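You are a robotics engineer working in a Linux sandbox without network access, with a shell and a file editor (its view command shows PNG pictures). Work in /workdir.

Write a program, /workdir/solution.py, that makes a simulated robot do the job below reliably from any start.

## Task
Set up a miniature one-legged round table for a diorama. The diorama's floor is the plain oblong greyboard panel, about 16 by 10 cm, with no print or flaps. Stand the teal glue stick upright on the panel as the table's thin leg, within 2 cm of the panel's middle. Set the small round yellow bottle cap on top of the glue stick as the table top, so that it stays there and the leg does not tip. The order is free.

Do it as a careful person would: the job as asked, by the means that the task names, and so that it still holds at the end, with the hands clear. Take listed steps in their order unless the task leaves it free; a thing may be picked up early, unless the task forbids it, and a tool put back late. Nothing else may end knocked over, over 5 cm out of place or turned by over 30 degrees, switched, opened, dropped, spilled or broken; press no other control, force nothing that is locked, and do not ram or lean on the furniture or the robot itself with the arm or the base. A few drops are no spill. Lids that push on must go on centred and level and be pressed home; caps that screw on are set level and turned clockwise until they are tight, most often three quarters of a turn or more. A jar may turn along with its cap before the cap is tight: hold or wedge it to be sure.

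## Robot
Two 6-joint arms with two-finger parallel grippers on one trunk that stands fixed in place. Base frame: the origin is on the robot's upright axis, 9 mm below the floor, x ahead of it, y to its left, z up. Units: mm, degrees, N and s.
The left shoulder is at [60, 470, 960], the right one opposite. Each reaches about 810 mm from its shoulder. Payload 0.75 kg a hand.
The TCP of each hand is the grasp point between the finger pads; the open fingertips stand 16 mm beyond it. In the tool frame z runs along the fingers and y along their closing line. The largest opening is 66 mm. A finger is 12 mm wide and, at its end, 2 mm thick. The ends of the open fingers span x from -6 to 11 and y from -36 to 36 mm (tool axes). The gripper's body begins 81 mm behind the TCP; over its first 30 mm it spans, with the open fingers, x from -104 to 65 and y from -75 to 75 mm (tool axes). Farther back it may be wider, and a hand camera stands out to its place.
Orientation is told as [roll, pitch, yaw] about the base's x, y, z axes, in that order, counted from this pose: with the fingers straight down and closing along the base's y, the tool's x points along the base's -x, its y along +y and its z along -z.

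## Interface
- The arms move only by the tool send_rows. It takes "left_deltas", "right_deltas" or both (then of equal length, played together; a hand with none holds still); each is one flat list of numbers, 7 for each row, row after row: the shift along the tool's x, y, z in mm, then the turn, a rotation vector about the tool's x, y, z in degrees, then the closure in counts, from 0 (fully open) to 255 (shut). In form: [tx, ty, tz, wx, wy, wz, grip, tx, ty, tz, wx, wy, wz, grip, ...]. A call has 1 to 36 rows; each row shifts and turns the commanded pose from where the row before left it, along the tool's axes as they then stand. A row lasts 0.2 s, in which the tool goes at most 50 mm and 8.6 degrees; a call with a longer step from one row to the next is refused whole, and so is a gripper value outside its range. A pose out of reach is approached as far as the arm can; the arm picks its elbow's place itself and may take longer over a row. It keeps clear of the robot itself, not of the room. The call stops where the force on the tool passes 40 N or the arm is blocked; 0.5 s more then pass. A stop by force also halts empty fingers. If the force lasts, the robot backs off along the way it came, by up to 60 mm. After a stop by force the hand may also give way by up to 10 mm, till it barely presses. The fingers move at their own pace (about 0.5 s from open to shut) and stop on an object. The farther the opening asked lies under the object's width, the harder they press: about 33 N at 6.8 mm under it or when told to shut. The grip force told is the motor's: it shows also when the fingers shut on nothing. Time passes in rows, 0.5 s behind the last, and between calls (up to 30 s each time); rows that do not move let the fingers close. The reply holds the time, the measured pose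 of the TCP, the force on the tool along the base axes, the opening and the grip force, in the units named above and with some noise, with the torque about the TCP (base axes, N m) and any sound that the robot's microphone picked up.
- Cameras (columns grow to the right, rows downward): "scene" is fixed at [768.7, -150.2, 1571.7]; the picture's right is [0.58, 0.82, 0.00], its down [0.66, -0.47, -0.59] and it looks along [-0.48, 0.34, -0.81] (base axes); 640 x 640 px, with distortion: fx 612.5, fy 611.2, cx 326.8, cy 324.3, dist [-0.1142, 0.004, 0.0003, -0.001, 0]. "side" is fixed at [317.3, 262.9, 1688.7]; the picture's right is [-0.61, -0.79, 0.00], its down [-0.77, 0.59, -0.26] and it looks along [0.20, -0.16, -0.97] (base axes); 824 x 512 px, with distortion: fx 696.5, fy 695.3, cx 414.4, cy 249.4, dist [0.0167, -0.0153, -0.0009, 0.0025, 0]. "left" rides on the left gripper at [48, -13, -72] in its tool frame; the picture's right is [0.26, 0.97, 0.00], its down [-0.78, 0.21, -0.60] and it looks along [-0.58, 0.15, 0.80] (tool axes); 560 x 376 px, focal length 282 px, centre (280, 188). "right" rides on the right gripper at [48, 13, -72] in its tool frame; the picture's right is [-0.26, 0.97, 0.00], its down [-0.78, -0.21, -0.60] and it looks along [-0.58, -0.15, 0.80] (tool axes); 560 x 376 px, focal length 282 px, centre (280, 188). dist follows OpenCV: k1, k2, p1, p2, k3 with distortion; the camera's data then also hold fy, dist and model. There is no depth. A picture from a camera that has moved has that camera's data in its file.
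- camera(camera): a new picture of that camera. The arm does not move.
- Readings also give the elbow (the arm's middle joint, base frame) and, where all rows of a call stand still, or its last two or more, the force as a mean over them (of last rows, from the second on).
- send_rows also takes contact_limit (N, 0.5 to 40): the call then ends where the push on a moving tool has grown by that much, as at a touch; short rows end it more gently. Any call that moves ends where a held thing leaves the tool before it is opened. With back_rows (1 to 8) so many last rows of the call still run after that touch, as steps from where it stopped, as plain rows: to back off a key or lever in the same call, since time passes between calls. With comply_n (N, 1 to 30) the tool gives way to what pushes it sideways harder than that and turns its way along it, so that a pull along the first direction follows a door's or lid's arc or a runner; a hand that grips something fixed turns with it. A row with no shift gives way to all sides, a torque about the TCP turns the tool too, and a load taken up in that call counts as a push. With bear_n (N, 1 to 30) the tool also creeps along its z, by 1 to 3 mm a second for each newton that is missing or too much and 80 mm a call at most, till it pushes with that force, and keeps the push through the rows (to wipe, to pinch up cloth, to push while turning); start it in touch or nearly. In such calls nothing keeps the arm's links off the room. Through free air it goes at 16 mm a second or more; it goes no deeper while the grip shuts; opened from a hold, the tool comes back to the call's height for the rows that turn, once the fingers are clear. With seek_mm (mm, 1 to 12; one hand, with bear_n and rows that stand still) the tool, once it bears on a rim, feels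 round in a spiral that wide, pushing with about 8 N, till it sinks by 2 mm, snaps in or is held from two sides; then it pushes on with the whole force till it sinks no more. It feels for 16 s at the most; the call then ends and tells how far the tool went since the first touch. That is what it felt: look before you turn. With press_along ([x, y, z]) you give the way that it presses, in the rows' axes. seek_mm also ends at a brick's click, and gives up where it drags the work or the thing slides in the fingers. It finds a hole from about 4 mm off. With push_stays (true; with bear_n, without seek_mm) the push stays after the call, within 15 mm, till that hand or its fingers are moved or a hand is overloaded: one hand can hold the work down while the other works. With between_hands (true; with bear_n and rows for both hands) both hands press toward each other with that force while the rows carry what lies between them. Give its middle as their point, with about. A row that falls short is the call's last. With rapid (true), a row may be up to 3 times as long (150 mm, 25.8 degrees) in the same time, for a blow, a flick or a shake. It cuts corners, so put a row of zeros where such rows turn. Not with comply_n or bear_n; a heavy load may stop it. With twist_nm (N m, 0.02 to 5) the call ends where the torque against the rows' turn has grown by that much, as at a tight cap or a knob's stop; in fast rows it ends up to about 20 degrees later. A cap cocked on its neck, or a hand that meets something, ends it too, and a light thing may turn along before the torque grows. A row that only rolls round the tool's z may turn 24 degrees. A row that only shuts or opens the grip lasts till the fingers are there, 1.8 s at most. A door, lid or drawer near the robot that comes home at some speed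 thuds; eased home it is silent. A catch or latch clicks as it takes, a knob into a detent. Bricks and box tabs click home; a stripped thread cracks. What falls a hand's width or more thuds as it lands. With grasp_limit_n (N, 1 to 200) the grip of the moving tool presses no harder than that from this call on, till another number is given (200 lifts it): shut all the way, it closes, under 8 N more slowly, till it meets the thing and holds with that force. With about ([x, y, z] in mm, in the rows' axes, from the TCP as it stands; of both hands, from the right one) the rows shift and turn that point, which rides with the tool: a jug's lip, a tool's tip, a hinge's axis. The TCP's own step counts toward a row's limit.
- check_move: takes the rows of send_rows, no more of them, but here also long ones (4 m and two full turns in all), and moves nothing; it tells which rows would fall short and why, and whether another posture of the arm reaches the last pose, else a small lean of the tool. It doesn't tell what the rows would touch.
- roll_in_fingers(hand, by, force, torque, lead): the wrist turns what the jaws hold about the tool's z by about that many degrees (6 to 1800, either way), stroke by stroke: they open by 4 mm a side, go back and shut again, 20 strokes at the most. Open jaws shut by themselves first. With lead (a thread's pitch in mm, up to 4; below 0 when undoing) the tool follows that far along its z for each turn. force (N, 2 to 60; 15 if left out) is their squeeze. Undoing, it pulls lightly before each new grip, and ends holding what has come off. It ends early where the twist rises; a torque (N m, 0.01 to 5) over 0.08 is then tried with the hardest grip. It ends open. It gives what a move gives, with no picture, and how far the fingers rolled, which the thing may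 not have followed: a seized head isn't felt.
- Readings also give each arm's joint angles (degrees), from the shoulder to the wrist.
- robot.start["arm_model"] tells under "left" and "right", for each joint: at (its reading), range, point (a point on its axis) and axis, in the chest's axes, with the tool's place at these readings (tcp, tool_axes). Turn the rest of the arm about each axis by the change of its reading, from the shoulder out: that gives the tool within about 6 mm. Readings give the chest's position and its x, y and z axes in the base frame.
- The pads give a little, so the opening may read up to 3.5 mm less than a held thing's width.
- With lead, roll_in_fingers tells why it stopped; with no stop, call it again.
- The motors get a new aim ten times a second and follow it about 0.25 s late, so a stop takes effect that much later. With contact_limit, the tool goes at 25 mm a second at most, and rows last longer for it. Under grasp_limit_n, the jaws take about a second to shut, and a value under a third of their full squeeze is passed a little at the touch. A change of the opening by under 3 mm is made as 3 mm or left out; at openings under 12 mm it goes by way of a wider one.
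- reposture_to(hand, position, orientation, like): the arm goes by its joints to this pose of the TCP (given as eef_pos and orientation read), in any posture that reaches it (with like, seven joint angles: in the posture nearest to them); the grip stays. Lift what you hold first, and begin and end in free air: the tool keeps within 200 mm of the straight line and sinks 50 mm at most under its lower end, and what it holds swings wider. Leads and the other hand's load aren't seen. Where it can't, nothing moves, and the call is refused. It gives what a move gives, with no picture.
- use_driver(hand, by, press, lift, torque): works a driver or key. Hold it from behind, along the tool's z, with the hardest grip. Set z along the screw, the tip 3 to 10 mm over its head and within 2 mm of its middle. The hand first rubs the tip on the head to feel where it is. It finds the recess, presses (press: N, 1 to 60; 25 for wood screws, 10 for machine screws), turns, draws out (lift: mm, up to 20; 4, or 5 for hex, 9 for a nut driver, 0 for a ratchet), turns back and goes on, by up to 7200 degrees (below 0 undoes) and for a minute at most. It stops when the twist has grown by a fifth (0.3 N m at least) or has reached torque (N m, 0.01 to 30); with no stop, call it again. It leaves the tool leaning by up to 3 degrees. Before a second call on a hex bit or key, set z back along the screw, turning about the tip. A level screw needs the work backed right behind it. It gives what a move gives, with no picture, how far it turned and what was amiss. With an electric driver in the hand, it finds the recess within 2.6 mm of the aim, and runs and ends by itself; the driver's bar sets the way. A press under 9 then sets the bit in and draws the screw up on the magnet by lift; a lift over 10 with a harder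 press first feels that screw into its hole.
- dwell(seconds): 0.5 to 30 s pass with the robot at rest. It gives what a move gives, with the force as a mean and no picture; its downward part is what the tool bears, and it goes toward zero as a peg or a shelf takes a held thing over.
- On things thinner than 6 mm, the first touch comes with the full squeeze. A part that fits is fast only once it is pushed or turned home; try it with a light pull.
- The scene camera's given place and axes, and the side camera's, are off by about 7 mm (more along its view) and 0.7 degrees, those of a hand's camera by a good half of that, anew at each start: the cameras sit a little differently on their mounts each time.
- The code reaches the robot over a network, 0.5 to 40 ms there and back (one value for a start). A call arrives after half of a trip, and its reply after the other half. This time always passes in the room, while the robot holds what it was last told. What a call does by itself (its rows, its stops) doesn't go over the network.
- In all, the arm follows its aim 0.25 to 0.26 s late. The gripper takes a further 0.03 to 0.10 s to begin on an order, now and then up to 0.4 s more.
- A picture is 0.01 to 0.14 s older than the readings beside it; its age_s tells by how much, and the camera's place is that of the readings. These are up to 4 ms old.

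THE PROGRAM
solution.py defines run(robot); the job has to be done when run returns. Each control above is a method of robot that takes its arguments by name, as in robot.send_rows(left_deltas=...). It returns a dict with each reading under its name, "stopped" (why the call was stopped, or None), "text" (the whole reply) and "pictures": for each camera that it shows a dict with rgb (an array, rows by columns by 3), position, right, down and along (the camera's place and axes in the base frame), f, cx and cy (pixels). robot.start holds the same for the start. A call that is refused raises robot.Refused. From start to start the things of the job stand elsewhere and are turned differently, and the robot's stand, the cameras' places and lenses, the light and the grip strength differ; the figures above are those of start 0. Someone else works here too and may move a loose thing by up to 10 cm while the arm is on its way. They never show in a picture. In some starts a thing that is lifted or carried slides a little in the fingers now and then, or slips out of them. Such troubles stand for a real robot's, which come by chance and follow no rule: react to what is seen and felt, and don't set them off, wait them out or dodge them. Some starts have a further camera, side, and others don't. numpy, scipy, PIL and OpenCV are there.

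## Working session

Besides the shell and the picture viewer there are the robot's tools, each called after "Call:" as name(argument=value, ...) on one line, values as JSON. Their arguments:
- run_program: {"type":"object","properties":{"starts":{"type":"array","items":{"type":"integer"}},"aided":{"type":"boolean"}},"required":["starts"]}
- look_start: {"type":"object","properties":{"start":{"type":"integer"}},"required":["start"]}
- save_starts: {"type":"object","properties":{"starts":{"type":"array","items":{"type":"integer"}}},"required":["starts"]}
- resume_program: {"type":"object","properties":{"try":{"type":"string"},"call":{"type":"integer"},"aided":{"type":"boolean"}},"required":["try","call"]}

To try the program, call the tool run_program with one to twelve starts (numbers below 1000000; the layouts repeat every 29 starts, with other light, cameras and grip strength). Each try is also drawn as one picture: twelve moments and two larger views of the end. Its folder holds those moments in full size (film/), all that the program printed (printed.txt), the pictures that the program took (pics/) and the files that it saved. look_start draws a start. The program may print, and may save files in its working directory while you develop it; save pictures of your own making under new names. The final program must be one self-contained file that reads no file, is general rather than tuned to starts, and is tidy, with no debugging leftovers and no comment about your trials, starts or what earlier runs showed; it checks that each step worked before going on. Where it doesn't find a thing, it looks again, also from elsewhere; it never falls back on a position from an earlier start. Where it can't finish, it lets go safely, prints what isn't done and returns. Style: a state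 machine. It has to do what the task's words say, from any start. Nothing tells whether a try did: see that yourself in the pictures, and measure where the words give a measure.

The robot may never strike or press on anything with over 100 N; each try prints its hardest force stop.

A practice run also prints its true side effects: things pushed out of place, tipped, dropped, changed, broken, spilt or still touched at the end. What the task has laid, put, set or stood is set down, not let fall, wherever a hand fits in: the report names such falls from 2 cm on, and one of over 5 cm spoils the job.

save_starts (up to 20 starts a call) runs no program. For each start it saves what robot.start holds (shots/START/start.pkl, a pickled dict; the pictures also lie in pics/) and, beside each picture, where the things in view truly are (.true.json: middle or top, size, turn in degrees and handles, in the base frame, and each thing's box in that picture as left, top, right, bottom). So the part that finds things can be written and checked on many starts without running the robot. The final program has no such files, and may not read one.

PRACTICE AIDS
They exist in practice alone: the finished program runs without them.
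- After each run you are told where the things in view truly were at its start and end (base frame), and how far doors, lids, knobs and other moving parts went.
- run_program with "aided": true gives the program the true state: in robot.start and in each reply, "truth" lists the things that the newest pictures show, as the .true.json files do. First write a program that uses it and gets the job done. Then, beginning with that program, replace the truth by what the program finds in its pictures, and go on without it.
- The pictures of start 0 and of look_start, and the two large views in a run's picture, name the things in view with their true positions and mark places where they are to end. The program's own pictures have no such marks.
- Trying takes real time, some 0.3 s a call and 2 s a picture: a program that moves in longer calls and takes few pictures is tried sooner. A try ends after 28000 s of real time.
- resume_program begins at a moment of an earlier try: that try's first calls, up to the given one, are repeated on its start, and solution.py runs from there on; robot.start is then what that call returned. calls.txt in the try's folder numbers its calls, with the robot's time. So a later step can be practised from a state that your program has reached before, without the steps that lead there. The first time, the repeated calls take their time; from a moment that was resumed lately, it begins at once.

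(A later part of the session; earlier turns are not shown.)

View /workdir/runs/040_start178409/film.png

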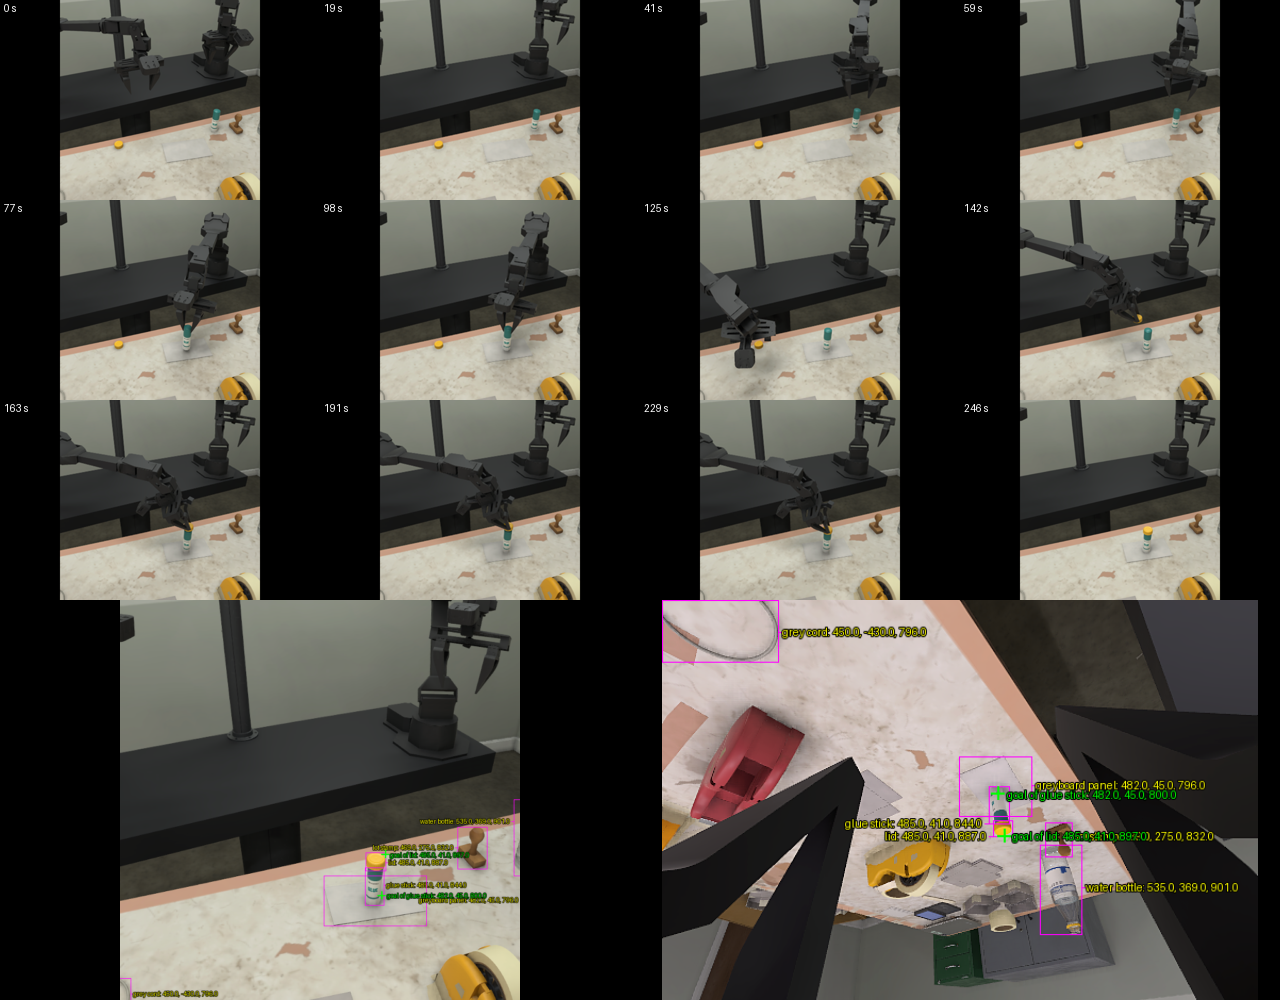

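View /workdir/runs/040_start283654/film.png

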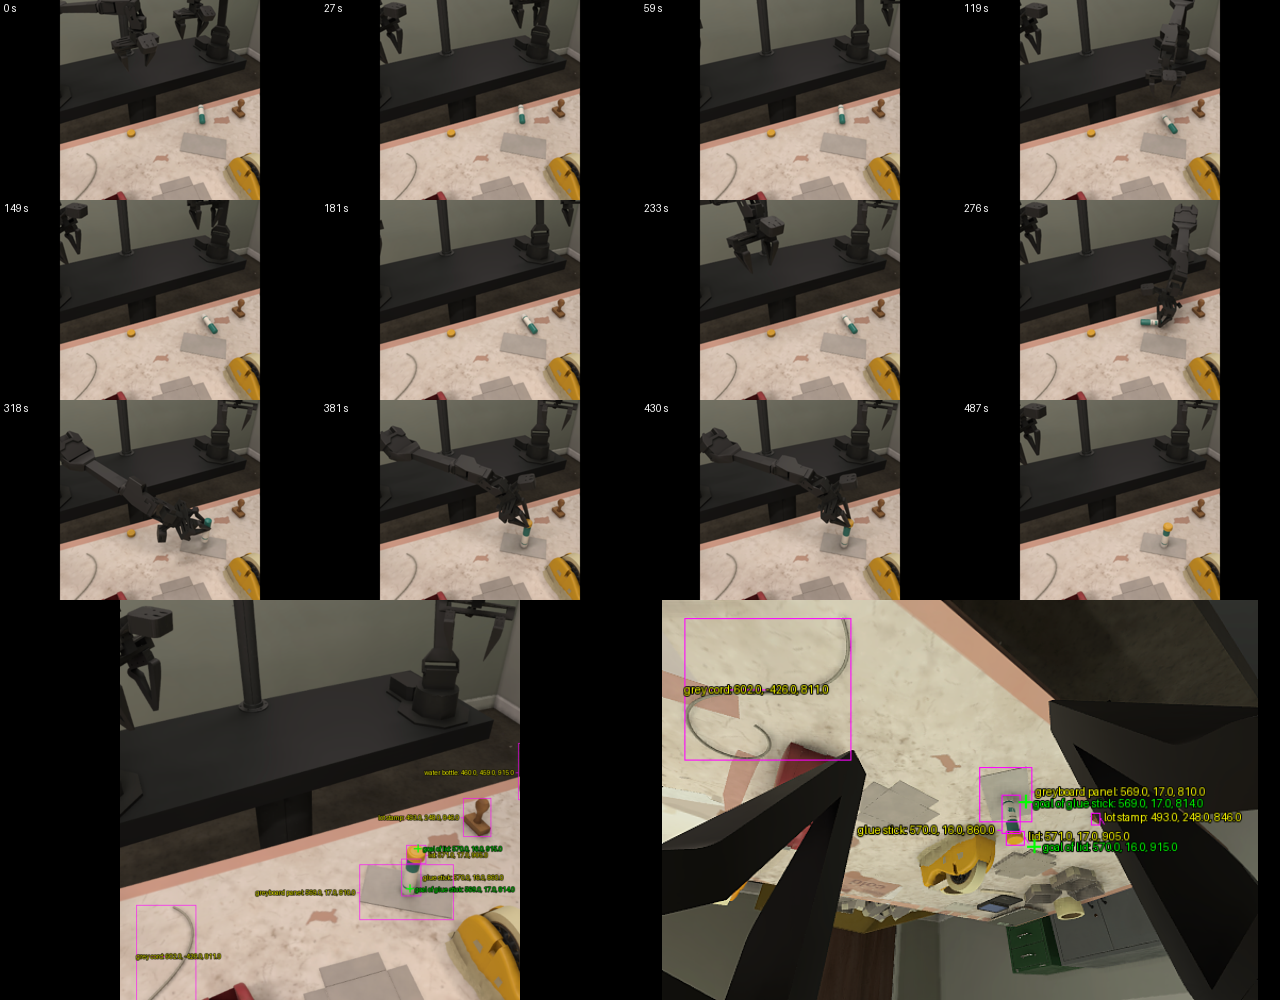

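Call:
run_program(starts=[517380,667222,770746,613437,174016,196363,899256,863057,773706,804411,302995,807707])

```text
start 517380: the program ran to its end; ended at 313 s after 162 calls; force stops 0; side effects: none; picture: runs/041_start517380/film.png
truly, at the start (base frame, mm): glue stick middle [467.0, 250.0, 815.0], turned 85.0 degrees; greyboard panel middle [495.0, 76.0, 805.0], turned 113.0 degrees; lid middle [449.0, -144.0, 810.0], turned 95.0 degrees; lot stamp middle [469.0, 310.0, 841.0], turned -175.0 degrees; blank wall middle [616.0, -62.0, 804.0], turned to 0.0 degrees (shut 0.0, open 90.0); grey cord middle [530.0, -321.0, 806.0]; blank wall middle [681.0, -129.0, 804.0], turned to 0.0 degrees (shut 0.0, open 90.0); greyboard blank middle [682.0, -63.0, 804.0], turned 89.0 degrees; blank wall middle [608.0, 374.0, 806.0], turned to 0.0 degrees (shut 0.0, open 90.0); blank wall middle [607.0, 373.0, 804.0], turned to 0.0 degrees (shut 0.0, open 90.0); blank wall middle [608.0, 379.0, 807.0], turned to 0.0 degrees (shut 0.0, open 90.0); blank wall middle [609.0, 380.0, 809.0], turned to 0.0 degrees (shut 0.0, open 90.0); blank wall middle [683.0, 3.0, 804.0], turned to 0.0 degrees (shut 0.0, open 90.0); tape roll middle [691.0, 150.0, 876.0], turned to 0.0 degrees (shut 0.0, open 360.0); water bottle middle [368.0, 589.0, 910.0], turned -27.0 degrees; tape dispenser middle [728.0, -235.0, 851.0], turned 11.0 degrees
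truly, at the end (base frame, mm): glue stick middle [494.0, 76.0, 857.0], turned -57.0 degrees; greyboard panel middle [495.0, 76.0, 805.0], turned 113.0 degrees; lid middle [493.0, 77.0, 904.0], turned 125.0 degrees; lot stamp middle [469.0, 310.0, 841.0], turned -175.0 degrees; water bottle middle [368.0, 589.0, 910.0], turned -27.0 degrees; grey cord middle [530.0, -321.0, 806.0]; long lilac cover middle [566.0, -622.0, 982.0], turned 137.0 degrees; long lilac cover middle [562.0, -614.0, 956.0], turned 137.0 degrees; long lilac cover middle [561.0, -618.0, 963.0], turned 138.0 degrees; long lilac cover middle [563.0, -618.0, 965.0], turned 137.0 degrees; long lilac cover middle [566.0, -621.0, 977.0], turned 138.0 degrees; long lilac cover middle [565.0, -620.0, 972.0], turned 138.0 degrees; long lilac cover middle [561.0, -612.0, 948.0], turned 137.0 degrees; long lilac cover middle [561.0, -613.0, 951.0], turned 138.0 degrees; long lilac cover middle [567.0, -623.0, 980.0], turned 137.0 degrees; long lilac cover middle [569.0, -624.0, 985.0], turned 138.0 degrees
truly, parts that move: blank wall turns from 0 (shut) to 90 (open) degrees: 0 at the start, 0 to 0 on the way, 0 at the end; blank wall turns from 0 (shut) to 90 (open) degrees: 0 at the start, 0 to 0 on the way, 0 at the end; blank wall turns from 0 (shut) to 90 (open) degrees: 0 at the start, 0 to 0 on the way, 0 at the end; blank wall turns from 0 (shut) to 90 (open) degrees: 0 at the start, 0 to 0 on the way, 0 at the end; blank wall turns from 0 (shut) to 90 (open) degrees: 0 at the start, 0 to 0 on the way, 0 at the end; blank wall turns from 0 (shut) to 90 (open) degrees: 0 at the start, 0 to 0 on the way, 0 at the end; blank wall turns from 0 (shut) to 90 (open) degrees: 0 at the start, 0 to 0 on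 the way, 0 at the end; tape roll turns from 0 (shut) to 360 (open) degrees: 0 at the start, 0 to 0 on the way, 0 at the end
Setback in CARRY: the left arm was stopped (stopped in row 7 (left hand): the held thing left the tool; the commanded pose is now the measured one)
Done: the stick stands 2 mm from the panel's middle with the cap on top.

start 667222: the program ran to its end; ended at 151 s after 103 calls; force stops 0; side effects: none; picture: runs/041_start667222/film.png
truly, at the start (base frame, mm): glue stick middle [446.0, 154.0, 839.0], turned -73.0 degrees; greyboard panel middle [494.0, 44.0, 794.0], turned 107.0 degrees; lid middle [369.0, -190.0, 800.0], turned 92.0 degrees; lot stamp middle [417.0, 261.0, 831.0], turned -178.0 degrees; water bottle middle [326.0, 406.0, 900.0], turned 14.0 degrees; blank wall middle [616.0, -116.0, 794.0], turned to 0.0 degrees (shut 0.0, open 90.0); blank wall middle [636.0, 319.0, 796.0], turned to 0.0 degrees (shut 0.0, open 90.0); blank wall middle [635.0, 318.0, 794.0], turned to 0.0 degrees (shut 0.0, open 90.0); blank wall middle [637.0, 323.0, 797.0], turned to 0.0 degrees (shut 0.0, open 90.0); blank wall middle [638.0, 325.0, 799.0], turned to 0.0 degrees (shut 0.0, open 90.0); grey cord middle [486.0, -404.0, 795.0]; greyboard blank middle [682.0, -122.0, 794.0], turned 86.0 degrees; tape roll middle [705.0, 90.0, 866.0], turned to 0.0 degrees (shut 0.0, open 360.0); blank wall middle [677.0, -188.0, 794.0], turned to 0.0 degrees (shut 0.0, open 90.0); blank wall middle [687.0, -56.0, 794.0], turned to 0.0 degrees (shut 0.0, open 90.0); blank wall middle [712.0, 268.0, 797.0], turned to 0.0 degrees (shut 0.0, open 90.0)
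truly, at the end (base frame, mm): glue stick middle [493.0, 47.0, 841.0], turned -83.0 degrees; greyboard panel middle [494.0, 44.0, 794.0], turned 107.0 degrees; lid middle [493.0, 46.0, 883.0], turned -158.0 degrees; water bottle middle [326.0, 406.0, 900.0], turned 14.0 degrees; lot stamp middle [417.0, 261.0, 831.0], turned -178.0 degrees; grey cord middle [486.0, -404.0, 795.0]; long lilac cover middle [534.0, -675.0, 975.0], turned 134.0 degrees
truly, parts that move: blank wall turns from 0 (shut) to 90 (open) degrees: 0 at the start, 0 to 0 on the way, 0 at the end; blank wall turns from 0 (shut) to 90 (open) degrees: 0 at the start, 0 to 0 on the way, 0 at the end; blank wall turns from 0 (shut) to 90 (open) degrees: 0 at the start, 0 to 0 on the way, 0 at the end; blank wall turns from 0 (shut) to 90 (open) degrees: 0 at the start, 0 to 0 on the way, 0 at the end; blank wall turns from 0 (shut) to 90 (open) degrees: 0 at the start, 0 to 0 on the way, 0 at the end; tape roll turns from 0 (shut) to 360 (open) degrees: 0 at the start, 0 to 0 on the way, 0 at the end; blank wall turns from 0 (shut) to 90 (open) degrees: 0 at the start, 0 to 0 on the way, 0 at the end; blank wall turns from 0 (shut) to 90 (open) degrees: 0 at the start, 0 to 0 on the way, 0 at the end
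Done: the stick stands 1 mm from the panel's middle with the cap on top.

start 770746: the program ran to its end; ended at 277 s after 159 calls; force stops 0; side effects: none; picture: runs/041_start770746/film.png
truly, at the start (base frame, mm): glue stick middle [614.0, 320.0, 843.0], turned -69.0 degrees; greyboard panel middle [513.0, 116.0, 798.0], turned -153.0 degrees; lid middle [569.0, -19.0, 804.0], turned 93.0 degrees; water bottle middle [425.0, 594.0, 904.0], turned 167.0 degrees; lot stamp middle [604.0, 434.0, 835.0], turned -177.0 degrees; blank wall middle [697.0, -80.0, 798.0], turned to 0.0 degrees (shut 0.0, open 90.0)
truly, at the end (base frame, mm): glue stick middle [512.0, 115.0, 845.0], turned -99.0 degrees; greyboard panel middle [513.0, 116.0, 798.0], turned -153.0 degrees; lid middle [512.0, 114.0, 887.0], turned 154.0 degrees; water bottle middle [425.0, 594.0, 904.0], turned 167.0 degrees; lot stamp middle [604.0, 434.0, 835.0], turned -177.0 degrees
truly, parts that move: blank wall turns from 0 (shut) to 90 (open) degrees: 0 at the start, 0 to 0 on the way, 0 at the end; blank wall turns from 0 (shut) to 90 (open) degrees: 0 at the start, 0 to 0 on the way, 0 at the end; blank wall turns from 0 (shut) to 90 (open) degrees: 0 at the start, 0 to 0 on the way, 0 at the end; blank wall turns from 0 (shut) to 90 (open) degrees: 0 at the start, 0 to 0 on the way, 0 at the end; blank wall turns from 0 (shut) to 90 (open) degrees: 0 at the start, 0 to 0 on the way, 0 at the end; blank wall turns from 0 (shut) to 90 (open) degrees: 0 at the start, 0 to 0 on the way, 0 at the end; blank wall turns from 0 (shut) to 90 (open) degrees: 0 at the start, 0 to 0 on the way, 0 at the end; blank wall turns from 0 (shut) to 90 (open) degrees: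 0 at the start, 0 to 0 on the way, 0 at the end
Done: the stick stands 1 mm from the panel's middle with the cap on top.

start 613437: the program ran to its end; ended at 141 s after 99 calls; force stops 0; side effects: none; picture: runs/041_start613437/film.png
truly, at the start (base frame, mm): glue stick middle [519.0, 312.0, 856.0], turned -166.0 degrees; greyboard panel middle [508.0, 151.0, 810.0], turned 129.0 degrees; lid middle [516.0, -33.0, 815.0], turned 91.0 degrees; water bottle middle [442.0, 574.0, 915.0], turned 19.0 degrees; lot stamp middle [566.0, 419.0, 846.0], turned -179.0 degrees; blank wall middle [666.0, 316.0, 814.0], turned to 0.0 degrees (shut 0.0, open 90.0); blank wall middle [664.0, 315.0, 812.0], turned to 0.0 degrees (shut 0.0, open 90.0); blank wall middle [664.0, 310.0, 811.0], turned to 0.0 degrees (shut 0.0, open 90.0); blank wall middle [663.0, 310.0, 809.0], turned to 0.0 degrees (shut 0.0, open 90.0); grey card tray middle [694.0, 520.0, 826.0], turned 101.0 degrees; blank wall middle [717.0, 387.0, 811.0], turned to -0.0 degrees (shut 0.0, open 90.0); blank wall middle [721.0, 392.0, 814.0], turned to -0.0 degrees (shut 0.0, open 90.0); blank wall middle [721.0, 390.0, 812.0], turned to -0.0 degrees (shut 0.0, open 90.0); greyboard blank middle [731.0, 326.0, 814.0], turned 99.0 degrees; greyboard blank middle [730.0, 324.0, 812.0], turned 98.0 degrees; blank wall middle [642.0, -125.0, 809.0], turned to 0.0 degrees (shut 0.0, open 90.0)
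truly, at the end (base frame, mm): glue stick middle [507.0, 152.0, 858.0], turned 174.0 degrees; greyboard panel middle [508.0, 151.0, 810.0], turned 129.0 degrees; lid middle [508.0, 152.0, 903.0], turned 112.0 degrees; water bottle middle [442.0, 574.0, 915.0], turned 19.0 degrees; lot stamp middle [566.0, 419.0, 846.0], turned -179.0 degrees; grey cord middle [564.0, -386.0, 811.0]
truly, parts that move: blank wall turns from 0 (shut) to 90 (open) degrees: 0 at the start, 0 to 0 on the way, 0 at the end; blank wall turns from 0 (shut) to 90 (open) degrees: 0 at the start, 0 to 0 on the way, 0 at the end; blank wall turns from 0 (shut) to 90 (open) degrees: 0 at the start, 0 to 0 on the way, 0 at the end; blank wall turns from 0 (shut) to 90 (open) degrees: 0 at the start, 0 to 0 on the way, 0 at the end; blank wall turns from 0 (shut) to 90 (open) degrees: -0 at the start, -0 to -0 on the way, -0 at the end; blank wall turns from 0 (shut) to 90 (open) degrees: -0 at the start, -0 to -0 on the way, -0 at the end; blank wall turns from 0 (shut) to 90 (open) degrees: -0 at the start, -0 to -0 on the way, -0 at the end; blank wall turns from 0 (shut) to 90 (open) degrees: 0 at the start, 0 to 0 on the way, 0 at the end
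Done: the stick stands 1 mm from the panel's middle with the cap on top.

start 174016: the program ran to its end; ended at 161 s after 110 calls; force stops 0; side effects: none; picture: runs/041_start174016/film.png
truly, at the start (base frame, mm): glue stick middle [512.0, 201.0, 843.0], turned 30.0 degrees; greyboard panel middle [569.0, 1.0, 793.0], turned 63.0 degrees; lid middle [569.0, -177.0, 799.0], turned 96.0 degrees; lot stamp middle [586.0, 277.0, 830.0], turned -174.0 degrees; blank wall middle [677.0, 0.0, 793.0], turned to 0.0 degrees (shut 0.0, open 90.0); grey cord middle [616.0, -310.0, 794.0]; water bottle middle [568.0, 471.0, 899.0], turned -48.0 degrees
truly, at the end (base frame, mm): glue stick middle [569.0, 0.0, 845.0], turned -34.0 degrees; greyboard panel middle [569.0, 1.0, 793.0], turned 63.0 degrees; lid middle [570.0, 0.0, 892.0], turned 169.0 degrees; water bottle middle [568.0, 471.0, 899.0], turned -48.0 degrees; lot stamp middle [586.0, 277.0, 830.0], turned -174.0 degrees; long lilac cover middle [631.0, -560.0, 971.0], turned 138.0 degrees; long lilac cover middle [626.0, -557.0, 952.0], turned 138.0 degrees; long lilac cover middle [627.0, -552.0, 944.0], turned 138.0 degrees; long lilac cover middle [628.0, -556.0, 954.0], turned 138.0 degrees; long lilac cover middle [631.0, -560.0, 966.0], turned 138.0 degrees; long lilac cover middle [630.0, -559.0, 961.0], turned 138.0 degrees; long lilac cover middle [626.0, -552.0, 940.0], turned 138.0 degrees; long lilac cover middle [632.0, -561.0, 968.0], turned 137.0 degrees; long lilac cover middle [626.0, -551.0, 937.0], turned 138.0 degrees; long lilac cover middle [634.0, -562.0, 973.0], turned 138.0 degrees; long lilac cover middle [627.0, -557.0, 949.0], turned 138.0 degrees
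truly, parts that move: blank wall turns from 0 (shut) to 90 (open) degrees: 0 at the start, 0 to 0 on the way, 0 at the end; blank wall turns from 0 (shut) to 90 (open) degrees: 0 at the start, 0 to 0 on the way, 0 at the end; tape roll turns from 0 (shut) to 360 (open) degrees: 0 at the start, 0 to 0 on the way, 0 at the end; blank wall turns from 0 (shut) to 90 (open) degrees: 0 at the start, 0 to 0 on the way, 0 at the end; blank wall turns from 0 (shut) to 90 (open) degrees: 0 at the start, 0 to 0 on the way, 0 at the end; blank wall turns from 0 (shut) to 90 (open) degrees: 0 at the start, 0 to 0 on the way, 0 at the end; blank wall turns from 0 (shut) to 90 (open) degrees: 0 at the start, 0 to 0 on the way, 0 at the end; blank wall turns from 0 (shut) to 90 (open) degrees: 0 at the start, 0 to 0 on the way, 0 at the end
Done: the stick stands 1 mm from the panel's middle with the cap on top.

start 196363: the program ran to its end; ended at 244 s after 155 calls; force stops 0; side effects: none; picture: runs/041_start196363/film.png
truly, at the start (base frame, mm): glue stick middle [426.0, 151.0, 815.0], turned 63.0 degrees; greyboard panel middle [551.0, 79.0, 804.0], turned 78.0 degrees; lid middle [502.0, -196.0, 810.0], turned 93.0 degrees; lot stamp middle [540.0, 256.0, 841.0], turned -177.0 degrees; water bottle middle [503.0, 489.0, 910.0], turned 20.0 degrees; tape roll middle [704.0, 148.0, 875.0], turned to 0.0 degrees (shut 0.0, open 360.0); blank wall middle [629.0, 375.0, 804.0], turned to 0.0 degrees (shut 0.0, open 90.0); blank wall middle [630.0, 375.0, 805.0], turned to 0.0 degrees (shut 0.0, open 90.0); blank wall middle [631.0, 380.0, 807.0], turned to 0.0 degrees (shut 0.0, open 90.0); blank wall middle [632.0, 381.0, 808.0], turned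 to 0.0 degrees (shut 0.0, open 90.0); tape dispenser middle [736.0, 149.0, 850.0], turned 1.0 degrees; blank wall middle [620.0, -60.0, 804.0], turned to 0.0 degrees (shut 0.0, open 90.0); blank wall middle [706.0, 322.0, 804.0], turned to 0.0 degrees (shut 0.0, open 90.0); blank wall middle [707.0, 326.0, 807.0], turned to 0.0 degrees (shut 0.0, open 90.0); blank wall middle [709.0, 328.0, 808.0], turned to 0.0 degrees (shut 0.0, open 90.0); blank wall middle [709.0, 324.0, 805.0], turned to 0.0 degrees (shut 0.0, open 90.0)
truly, at the end (base frame, mm): glue stick middle [551.0, 82.0, 853.0], turned 102.0 degrees; greyboard panel middle [551.0, 79.0, 804.0], turned 78.0 degrees; lid middle [550.0, 83.0, 898.0], turned 123.0 degrees; water bottle middle [503.0, 489.0, 910.0], turned 20.0 degrees; lot stamp middle [540.0, 256.0, 841.0], turned -177.0 degrees; grey cord middle [528.0, -360.0, 805.0]; long lilac cover middle [540.0, -603.0, 931.0], turned 135.0 degrees; long lilac cover middle [539.0, -601.0, 924.0], turned 135.0 degrees; long lilac cover middle [538.0, -600.0, 919.0], turned 135.0 degrees; long lilac cover middle [537.0, -598.0, 912.0], turned 135.0 degrees; long lilac cover middle [535.0, -591.0, 888.0], turned 135.0 degrees; long lilac cover middle [536.0, -589.0, 886.0], turned 135.0 degrees; long lilac cover middle [534.0, -586.0, 876.0], turned 135.0 degrees; long lilac cover middle [537.0, -585.0, 878.0], turned 135.0 degrees; long lilac cover middle [536.0, -589.0, 881.0], turned 135.0 degrees; long lilac cover middle [536.0, -584.0, 869.0], turned 135.0 degrees
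truly, parts that move: tape roll turns from 0 (shut) to 360 (open) degrees: 0 at the start, 0 to 0 on the way, 0 at the end; blank wall turns from 0 (shut) to 90 (open) degrees: 0 at the start, 0 to 0 on the way, 0 at the end; blank wall turns from 0 (shut) to 90 (open) degrees: 0 at the start, 0 to 0 on the way, 0 at the end; blank wall turns from 0 (shut) to 90 (open) degrees: 0 at the start, 0 to 0 on the way, 0 at the end; blank wall turns from 0 (shut) to 90 (open) degrees: 0 at the start, 0 to 0 on the way, 0 at the end; blank wall turns from 0 (shut) to 90 (open) degrees: 0 at the start, 0 to 0 on the way, 0 at the end; blank wall turns from 0 (shut) to 90 (open) degrees: 0 at the start, 0 to 0 on the way, 0 at the end; blank wall turns from 0 (shut) to 90 (open) degrees: 0 at the start, 0 to 0 on the way, 0 at the end
Done: the stick stands 3 mm from the panel's middle with the cap on top.

start 899256: the program ran to its end; ended at 138 s after 82 calls; force stops 0; side effects: none; picture: runs/041_start899256/film.png
truly, at the start (base frame, mm): glue stick middle [460.0, 218.0, 847.0], turned 84.0 degrees; greyboard panel middle [509.0, -127.0, 802.0], turned 5.0 degrees; lid middle [505.0, -216.0, 807.0], turned 86.0 degrees; water bottle middle [533.0, 322.0, 907.0], turned -139.0 degrees; lot stamp middle [592.0, 229.0, 838.0], turned 176.0 degrees
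truly, at the end (base frame, mm): glue stick middle [509.0, -129.0, 849.0], turned -11.0 degrees; greyboard panel middle [509.0, -127.0, 802.0], turned 5.0 degrees; lid middle [510.0, -129.0, 891.0], turned 78.0 degrees; water bottle middle [533.0, 322.0, 907.0], turned -139.0 degrees; grey cord middle [527.0, -396.0, 803.0]; long lilac cover middle [503.0, -646.0, 980.0], turned 129.0 degrees; long lilac cover middle [500.0, -637.0, 953.0], turned 129.0 degrees; long lilac cover middle [503.0, -646.0, 975.0], turned 129.0 degrees; long lilac cover middle [499.0, -642.0, 960.0], turned 129.0 degrees; long lilac cover middle [501.0, -642.0, 963.0], turned 129.0 degrees; long lilac cover middle [502.0, -645.0, 970.0], turned 129.0 degrees; long lilac cover middle [505.0, -649.0, 982.0], turned 129.0 degrees; long lilac cover middle [504.0, -648.0, 977.0], turned 128.0 degrees; long lilac cover middle [499.0, -636.0, 946.0], turned 129.0 degrees; long lilac cover middle [499.0, -637.0, 948.0], turned 129.0 degrees; long lilac cover middle [504.0, -643.0, 965.0], turned 129.0 degrees
truly, parts that move: tape roll turns from 0 (shut) to 360 (open) degrees: 0 at the start, 0 to 0 on the way, 0 at the end; blank wall turns from 0 (shut) to 90 (open) degrees: 0 at the start, 0 to 0 on the way, 0 at the end; blank wall turns from 0 (shut) to 90 (open) degrees: 0 at the start, 0 to 0 on the way, 0 at the end; blank wall turns from 0 (shut) to 90 (open) degrees: 0 at the start, 0 to 0 on the way, 0 at the end; blank wall turns from 0 (shut) to 90 (open) degrees: 0 at the start, 0 to 0 on the way, 0 at the end; blank wall turns from 0 (shut) to 90 (open) degrees: 0 at the start, 0 to 0 on the way, 0 at the end; blank wall turns from 0 (shut) to 90 (open) degrees: 0 at the start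, 0 to 0 on the way, 0 at the end; blank wall turns from 0 (shut) to 90 (open) degrees: 0 at the start, 0 to 0 on the way, 0 at the end
Done: the stick stands 3 mm from the panel's middle with the cap on top.

start 863057: the program ran to its end; ended at 528 s after 423 calls; force stops 0; side effects: none; picture: runs/041_start863057/film.png
truly, at the start (base frame, mm): glue stick middle [580.0, 198.0, 845.0], turned -108.0 degrees; greyboard panel middle [544.0, 79.0, 796.0], turned 91.0 degrees; lid middle [576.0, -54.0, 801.0], turned 93.0 degrees; lot stamp middle [609.0, 399.0, 832.0], turned -177.0 degrees; blank wall middle [698.0, -21.0, 796.0], turned to 0.0 degrees (shut 0.0, open 90.0); grey cord middle [574.0, -321.0, 797.0]; water bottle middle [583.0, 601.0, 901.0], turned 155.0 degrees
truly, at the end (base frame, mm): glue stick middle [541.0, 81.0, 847.0], turned -135.0 degrees; greyboard panel middle [543.0, 77.0, 796.0], turned 91.0 degrees; lid middle [541.0, 81.0, 894.0], turned 54.0 degrees; grey cord middle [574.0, -321.0, 797.0]; lot stamp middle [609.0, 399.0, 832.0], turned -177.0 degrees
truly, parts that move: blank wall turns from 0 (shut) to 90 (open) degrees: 0 at the start, 0 to 0 on the way, 0 at the end; tape roll turns from 0 (shut) to 360 (open) degrees: 0 at the start, 0 to 0 on the way, 0 at the end; blank wall turns from 0 (shut) to 90 (open) degrees: 0 at the start, 0 to 0 on the way, 0 at the end; blank wall turns from 0 (shut) to 90 (open) degrees: 0 at the start, 0 to 0 on the way, 0 at the end; blank wall turns from 0 (shut) to 90 (open) degrees: 0 at the start, 0 to 0 on the way, 0 at the end; blank wall turns from 0 (shut) to 90 (open) degrees: 0 at the start, 0 to 0 on the way, 0 at the end; blank wall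 turns from 0 (shut) to 90 (open) degrees: 0 at the start, 0 to 0 on the way, 0 at the end; blank wall turns from 0 (shut) to 90 (open) degrees: 0 at the start, 0 to 0 on the way, 0 at the end
Done: the stick stands 2 mm from the panel's middle with the cap on top.

start 773706: the program ran to its end; ended at 138 s after 89 calls; force stops 0; side effects: none; picture: runs/041_start773706/film.png
truly, at the start (base frame, mm): glue stick middle [416.0, 327.0, 849.0], turned 46.0 degrees; greyboard panel middle [480.0, 197.0, 802.0], turned -19.0 degrees; lid middle [518.0, -2.0, 808.0], turned 97.0 degrees; water bottle middle [367.0, 584.0, 908.0], turned -144.0 degrees; lot stamp middle [525.0, 452.0, 839.0], turned -173.0 degrees; blank wall middle [627.0, 424.0, 807.0], turned to 0.0 degrees (shut 0.0, open 90.0); blank wall middle [626.0, 418.0, 804.0], turned to 0.0 degrees (shut 0.0, open 90.0); blank wall middle [626.0, 423.0, 805.0], turned to 0.0 degrees (shut 0.0, open 90.0); blank wall middle [625.0, 417.0, 802.0], turned to 0.0 degrees (shut 0.0, open 90.0); blank wall middle [645.0, -17.0, 802.0], turned to 0.0 degrees (shut 0.0, open 90.0); tape roll middle [714.0, 197.0, 874.0], turned to 0.0 degrees (shut 0.0, open 360.0); greyboard blank middle [690.0, 438.0, 805.0], turned 104.0 degrees; greyboard blank middle [691.0, 440.0, 807.0], turned 104.0 degrees; blank wall middle [706.0, 374.0, 805.0], turned to 0.0 degrees (shut 0.0, open 90.0); blank wall middle [707.0, 376.0, 807.0], turned to 0.0 degrees (shut 0.0, open 90.0); blank wall middle [705.0, 370.0, 802.0], turned to 0.0 degrees (shut 0.0, open 90.0)
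truly, at the end (base frame, mm): glue stick middle [480.0, 198.0, 851.0], turned 35.0 degrees; greyboard panel middle [480.0, 197.0, 802.0], turned -19.0 degrees; lid middle [479.0, 199.0, 895.0], turned 164.0 degrees; water bottle middle [367.0, 584.0, 908.0], turned -144.0 degrees; lot stamp middle [525.0, 452.0, 839.0], turned -173.0 degrees; grey cord middle [579.0, -301.0, 803.0]; long lilac cover middle [603.0, -566.0, 937.0], turned 139.0 degrees; long lilac cover middle [601.0, -562.0, 922.0], turned 138.0 degrees; long lilac cover middle [605.0, -565.0, 932.0], turned 139.0 degrees; long lilac cover middle [600.0, -561.0, 918.0], turned 139.0 degrees; long lilac cover middle [603.0, -565.0, 927.0], turned 139.0 degrees; long lilac cover middle [600.0, -560.0, 915.0], turned 139.0 degrees; long lilac cover middle [598.0, -559.0, 910.0], turned 139.0 degrees; long lilac cover middle [598.0, -559.0, 908.0], turned 139.0 degrees; long lilac cover middle [596.0, -559.0, 903.0], turned 139.0 degrees; long lilac cover middle [598.0, -560.0, 906.0], turned 139.0 degrees
truly, parts that move: blank wall turns from 0 (shut) to 90 (open) degrees: 0 at the start, 0 to 0 on the way, 0 at the end; blank wall turns from 0 (shut) to 90 (open) degrees: 0 at the start, 0 to 0 on the way, 0 at the end; blank wall turns from 0 (shut) to 90 (open) degrees: 0 at the start, 0 to 0 on the way, 0 at the end; blank wall turns from 0 (shut) to 90 (open) degrees: 0 at the start, 0 to 0 on the way, 0 at the end; blank wall turns from 0 (shut) to 90 (open) degrees: 0 at the start, 0 to 0 on the way, 0 at the end; tape roll turns from 0 (shut) to 360 (open) degrees: 0 at the start, 0 to 0 on the way, 0 at the end; blank wall turns from 0 (shut) to 90 (open) degrees: 0 at the start, 0 to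 0 on the way, 0 at the end; blank wall turns from 0 (shut) to 90 (open) degrees: 0 at the start, 0 to 0 on the way, 0 at the end
Done: the stick stands 1 mm from the panel's middle with the cap on top.

start 804411: the program ran to its end; ended at 161 s after 108 calls; force stops 0; side effects: none; picture: runs/041_start804411/film.png
truly, at the start (base frame, mm): glue stick middle [483.0, 226.0, 810.0], turned -177.0 degrees; greyboard panel middle [437.0, 56.0, 798.0], turned -21.0 degrees; lid middle [518.0, -107.0, 804.0], turned 85.0 degrees; water bottle middle [472.0, 456.0, 904.0], turned 168.0 degrees; blank wall middle [638.0, -154.0, 798.0], turned to 0.0 degrees (shut 0.0, open 90.0)
truly, at the end (base frame, mm): glue stick middle [439.0, 55.0, 851.0], turned 108.0 degrees; greyboard panel middle [437.0, 56.0, 798.0], turned -21.0 degrees; lid middle [439.0, 55.0, 899.0], turned 135.0 degrees; water bottle middle [472.0, 456.0, 904.0], turned 168.0 degrees; grey cord middle [499.0, -442.0, 799.0]; lot stamp middle [620.0, 335.0, 835.0], turned 175.0 degrees; long lilac cover middle [484.0, -687.0, 949.0], turned 127.0 degrees; long lilac cover middle [483.0, -685.0, 942.0], turned 127.0 degrees; long lilac cover middle [482.0, -681.0, 933.0], turned 126.0 degrees; long lilac cover middle [487.0, -695.0, 971.0], turned 127.0 degrees; long lilac cover middle [483.0, -686.0, 945.0], turned 127.0 degrees; long lilac cover middle [483.0, -684.0, 937.0], turned 127.0 degrees; long lilac cover middle [488.0, -692.0, 961.0], turned 127.0 degrees; long lilac cover middle [488.0, -697.0, 973.0], turned 126.0 degrees; long lilac cover middle [489.0, -698.0, 978.0], turned 127.0 degrees; long lilac cover middle [480.0, -678.0, 918.0], turned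 126.0 degrees
truly, parts that move: blank wall turns from 0 (shut) to 90 (open) degrees: 0 at the start, 0 to 0 on the way, 0 at the end; blank wall turns from 0 (shut) to 90 (open) degrees: 0 at the start, 0 to 0 on the way, 0 at the end; blank wall turns from 0 (shut) to 90 (open) degrees: 0 at the start, 0 to 0 on the way, 0 at the end; blank wall turns from 0 (shut) to 90 (open) degrees: 0 at the start, 0 to 0 on the way, 0 at the end; blank wall turns from 0 (shut) to 90 (open) degrees: 0 at the start, 0 to 0 on the way, 0 at the end; blank wall turns from 0 (shut) to 90 (open) degrees: -0 at the start, -0 to -0 on the way, -0 at the end; blank wall turns from 0 (shut) to 90 (open) degrees: -0 at the start, -0 to -0 on the way, -0 at the end; blank wall turns from 0 (shut) to 90 (open) degrees: -0 at the start, -0 to -0 on the way, -0 at the end
Done: the stick stands 1 mm from the panel's middle with the cap on top.

start 302995: the program ran to its end; ended at 143 s after 93 calls; force stops 0; side effects: none; picture: runs/041_start302995/film.png
truly, at the start (base frame, mm): glue stick middle [610.0, 80.0, 846.0], turned -67.0 degrees; greyboard panel middle [429.0, -76.0, 801.0], turned 58.0 degrees; lid middle [535.0, -267.0, 806.0], turned 89.0 degrees; lot stamp middle [605.0, 182.0, 837.0], turned 179.0 degrees; water bottle middle [592.0, 312.0, 906.0], turned -144.0 degrees; grey cord middle [559.0, -366.0, 802.0]; blank wall middle [662.0, -139.0, 801.0], turned to 0.0 degrees (shut 0.0, open 90.0); blank wall middle [720.0, -213.0, 801.0], turned to 0.0 degrees (shut 0.0, open 90.0); greyboard blank middle [728.0, -148.0, 801.0], turned 83.0 degrees
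truly, at the end (base frame, mm): glue stick middle [429.0, -76.0, 848.0], turned -96.0 degrees; greyboard panel middle [429.0, -76.0, 801.0], turned 58.0 degrees; lid middle [430.0, -76.0, 890.0], turned 139.0 degrees; water bottle middle [592.0, 312.0, 906.0], turned -144.0 degrees; grey cord middle [559.0, -366.0, 802.0]; lot stamp middle [605.0, 182.0, 837.0], turned 179.0 degrees
truly, parts that move: blank wall turns from 0 (shut) to 90 (open) degrees: 0 at the start, 0 to 0 on the way, 0 at the end; blank wall turns from 0 (shut) to 90 (open) degrees: 0 at the start, 0 to 0 on the way, 0 at the end; blank wall turns from 0 (shut) to 90 (open) degrees: 0 at the start, 0 to 0 on the way, 0 at the end; tape roll turns from 0 (shut) to 360 (open) degrees: 0 at the start, 0 to 0 on the way, 0 at the end; blank wall turns from 0 (shut) to 90 (open) degrees: 0 at the start, 0 to 0 on the way, 0 at the end; blank wall turns from 0 (shut) to 90 (open) degrees: 0 at the start, 0 to 0 on the way, 0 at the end; blank wall turns from 0 (shut) to 90 (open) degrees: 0 at the start, 0 to 0 on the way, 0 at the end; blank wall turns from 0 (shut) to 90 (open) degrees: 0 at the start, 0 to 0 on the way, 0 at the end
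Done: the stick stands 1 mm from the panel's middle with the cap on top.

start 807707: the program ran to its end; ended at 615 s after 252 calls; force stops 0; side effects: none; picture: runs/041_start807707/film.png
truly, at the start (base frame, mm): glue stick middle [556.0, 43.0, 821.0], turned 141.0 degrees; greyboard panel middle [411.0, -26.0, 810.0], turned 50.0 degrees; lid middle [510.0, -237.0, 816.0], turned 85.0 degrees; water bottle middle [615.0, 441.0, 916.0], turned -122.0 degrees; grey cord middle [545.0, -409.0, 811.0]; blank wall middle [644.0, -131.0, 810.0], turned to 0.0 degrees (shut 0.0, open 90.0)
truly, at the end (base frame, mm): glue stick middle [411.0, -25.0, 859.0], turned 26.0 degrees; greyboard panel middle [411.0, -26.0, 810.0], turned 50.0 degrees; lid middle [411.0, -26.0, 903.0], turned 136.0 degrees; water bottle middle [615.0, 441.0, 916.0], turned -122.0 degrees; grey cord middle [545.0, -409.0, 811.0]; long lilac cover middle [498.0, -674.0, 988.0], turned 127.0 degrees; long lilac cover middle [495.0, -665.0, 961.0], turned 127.0 degrees; long lilac cover middle [494.0, -670.0, 968.0], turned 128.0 degrees; long lilac cover middle [496.0, -670.0, 971.0], turned 127.0 degrees; long lilac cover middle [499.0, -674.0, 983.0], turned 128.0 degrees; long lilac cover middle [498.0, -673.0, 978.0], turned 128.0 degrees; long lilac cover middle [495.0, -664.0, 954.0], turned 128.0 degrees; long lilac cover middle [495.0, -665.0, 956.0], turned 128.0 degrees; long lilac cover middle [494.0, -660.0, 944.0], turned 127.0 degrees; long lilac cover middle [499.0, -676.0, 985.0], turned 127.0 degrees; long lilac cover middle [494.0, -667.0, 959.0], turned 128.0 degrees
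truly, parts that move: blank wall turns from 0 (shut) to 90 (open) degrees: 0 at the start, 0 to 0 on the way, 0 at the end; blank wall turns from 0 (shut) to 90 (open) degrees: 0 at the start, 0 to 0 on the way, 0 at the end; blank wall turns from 0 (shut) to 90 (open) degrees: 0 at the start, 0 to 0 on the way, 0 at the end; blank wall turns from 0 (shut) to 90 (open) degrees: 0 at the start, 0 to 0 on the way, 0 at the end; blank wall turns from 0 (shut) to 90 (open) degrees: 0 at the start, 0 to 0 on the way, 0 at the end; blank wall turns from 0 (shut) to 90 (open) degrees: 0 at the start, 0 to 0 on the way, 0 at the end; blank wall turns from 0 (shut) to 90 (open) degrees: 0 at the start, 0 to 0 on the way, 0 at the end; tape roll turns from 0 (shut) to 360 (open) degrees: 0 at the start, 0 to 0 on the way, 0 at the end
Setback in APPROACH: the glue stick is not seen where it was
Setback in GRASP: the right arm was stopped (stopped in row 5 (right hand): the held thing left the tool; the commanded pose is now the measured one)
Done: the stick stands 1 mm from the panel's middle with the cap on top.
```

```bash
cd /workdir && python dev/seq.py 041; cat dev/seq.py
```

```text
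174016 R2C1c1c4c2C1c11C1c1c4c3C1C40c4C
196363 R2C2c1c4c2C1c10C1c1c4c3C1c9C1c1c4c2C1c12C2c1c4c2C1C21c4C
302995 R2C3c1c4c2C1c10C1c1c4c2C1C23c4C
517380 R2C3C4C4C3c1c4c4R2R1C1c1c4c2C1c9C1c1c4c2C1c10C1c1c4c2C1C17c4C
613437 R2C2c1c4c2C1c11C1c1c4c2C1C29c4C
667222 R2C3c1c4c2C1c12C1c1c4c2C1C31c4C
770746 R2C2c1c4c2C1c9C2C4C4C3c1c4c2C1c11C2c1c4c2C1C33c5C
773706 R2C3c1c4c2C1c11C1c1c4c2C1C18c4C
804411 R2C3c1c4c2C1c11C1c1c4c2C1C36c5C
807707 R2C4C4C4C3c1C2R2R1C2C4C4C4c1c4c3C1c13C2C4C4C3c1c4c3R2R1C2C3c1c4c2C1c11C1c1c4c2C1C25c4C
863057 R2C2c1c4c2C1C1c11C2C4C4C3c1c4c2C1c12C2c1c4c2C1C19c1C25c1C30c1C36c1C32c1C24c1C33c4C1c1c4c2C1C25c5C
899256 R2C2c1c4c2C1c11C1c1c4c2C1C12c4C
# the call pattern of stripped runs: numbers = send_rows in a row, c = one picture, C = all cameras
import sys,glob,itertools
for d in sorted(glob.glob('/workdir/runs/%s*'%sys.argv[1])):
    L=[l.split()[-1] for l in open(d+'/calls.txt')]
    o=[]
    for k,g in itertools.groupby(L):
        n=len(list(g)); o.append(str(n) if k=='send_rows' else ('c' if n==1 else 'C') if k=='camera' else 'R')
    print(d.split('_start')[1],''.join(o))
```

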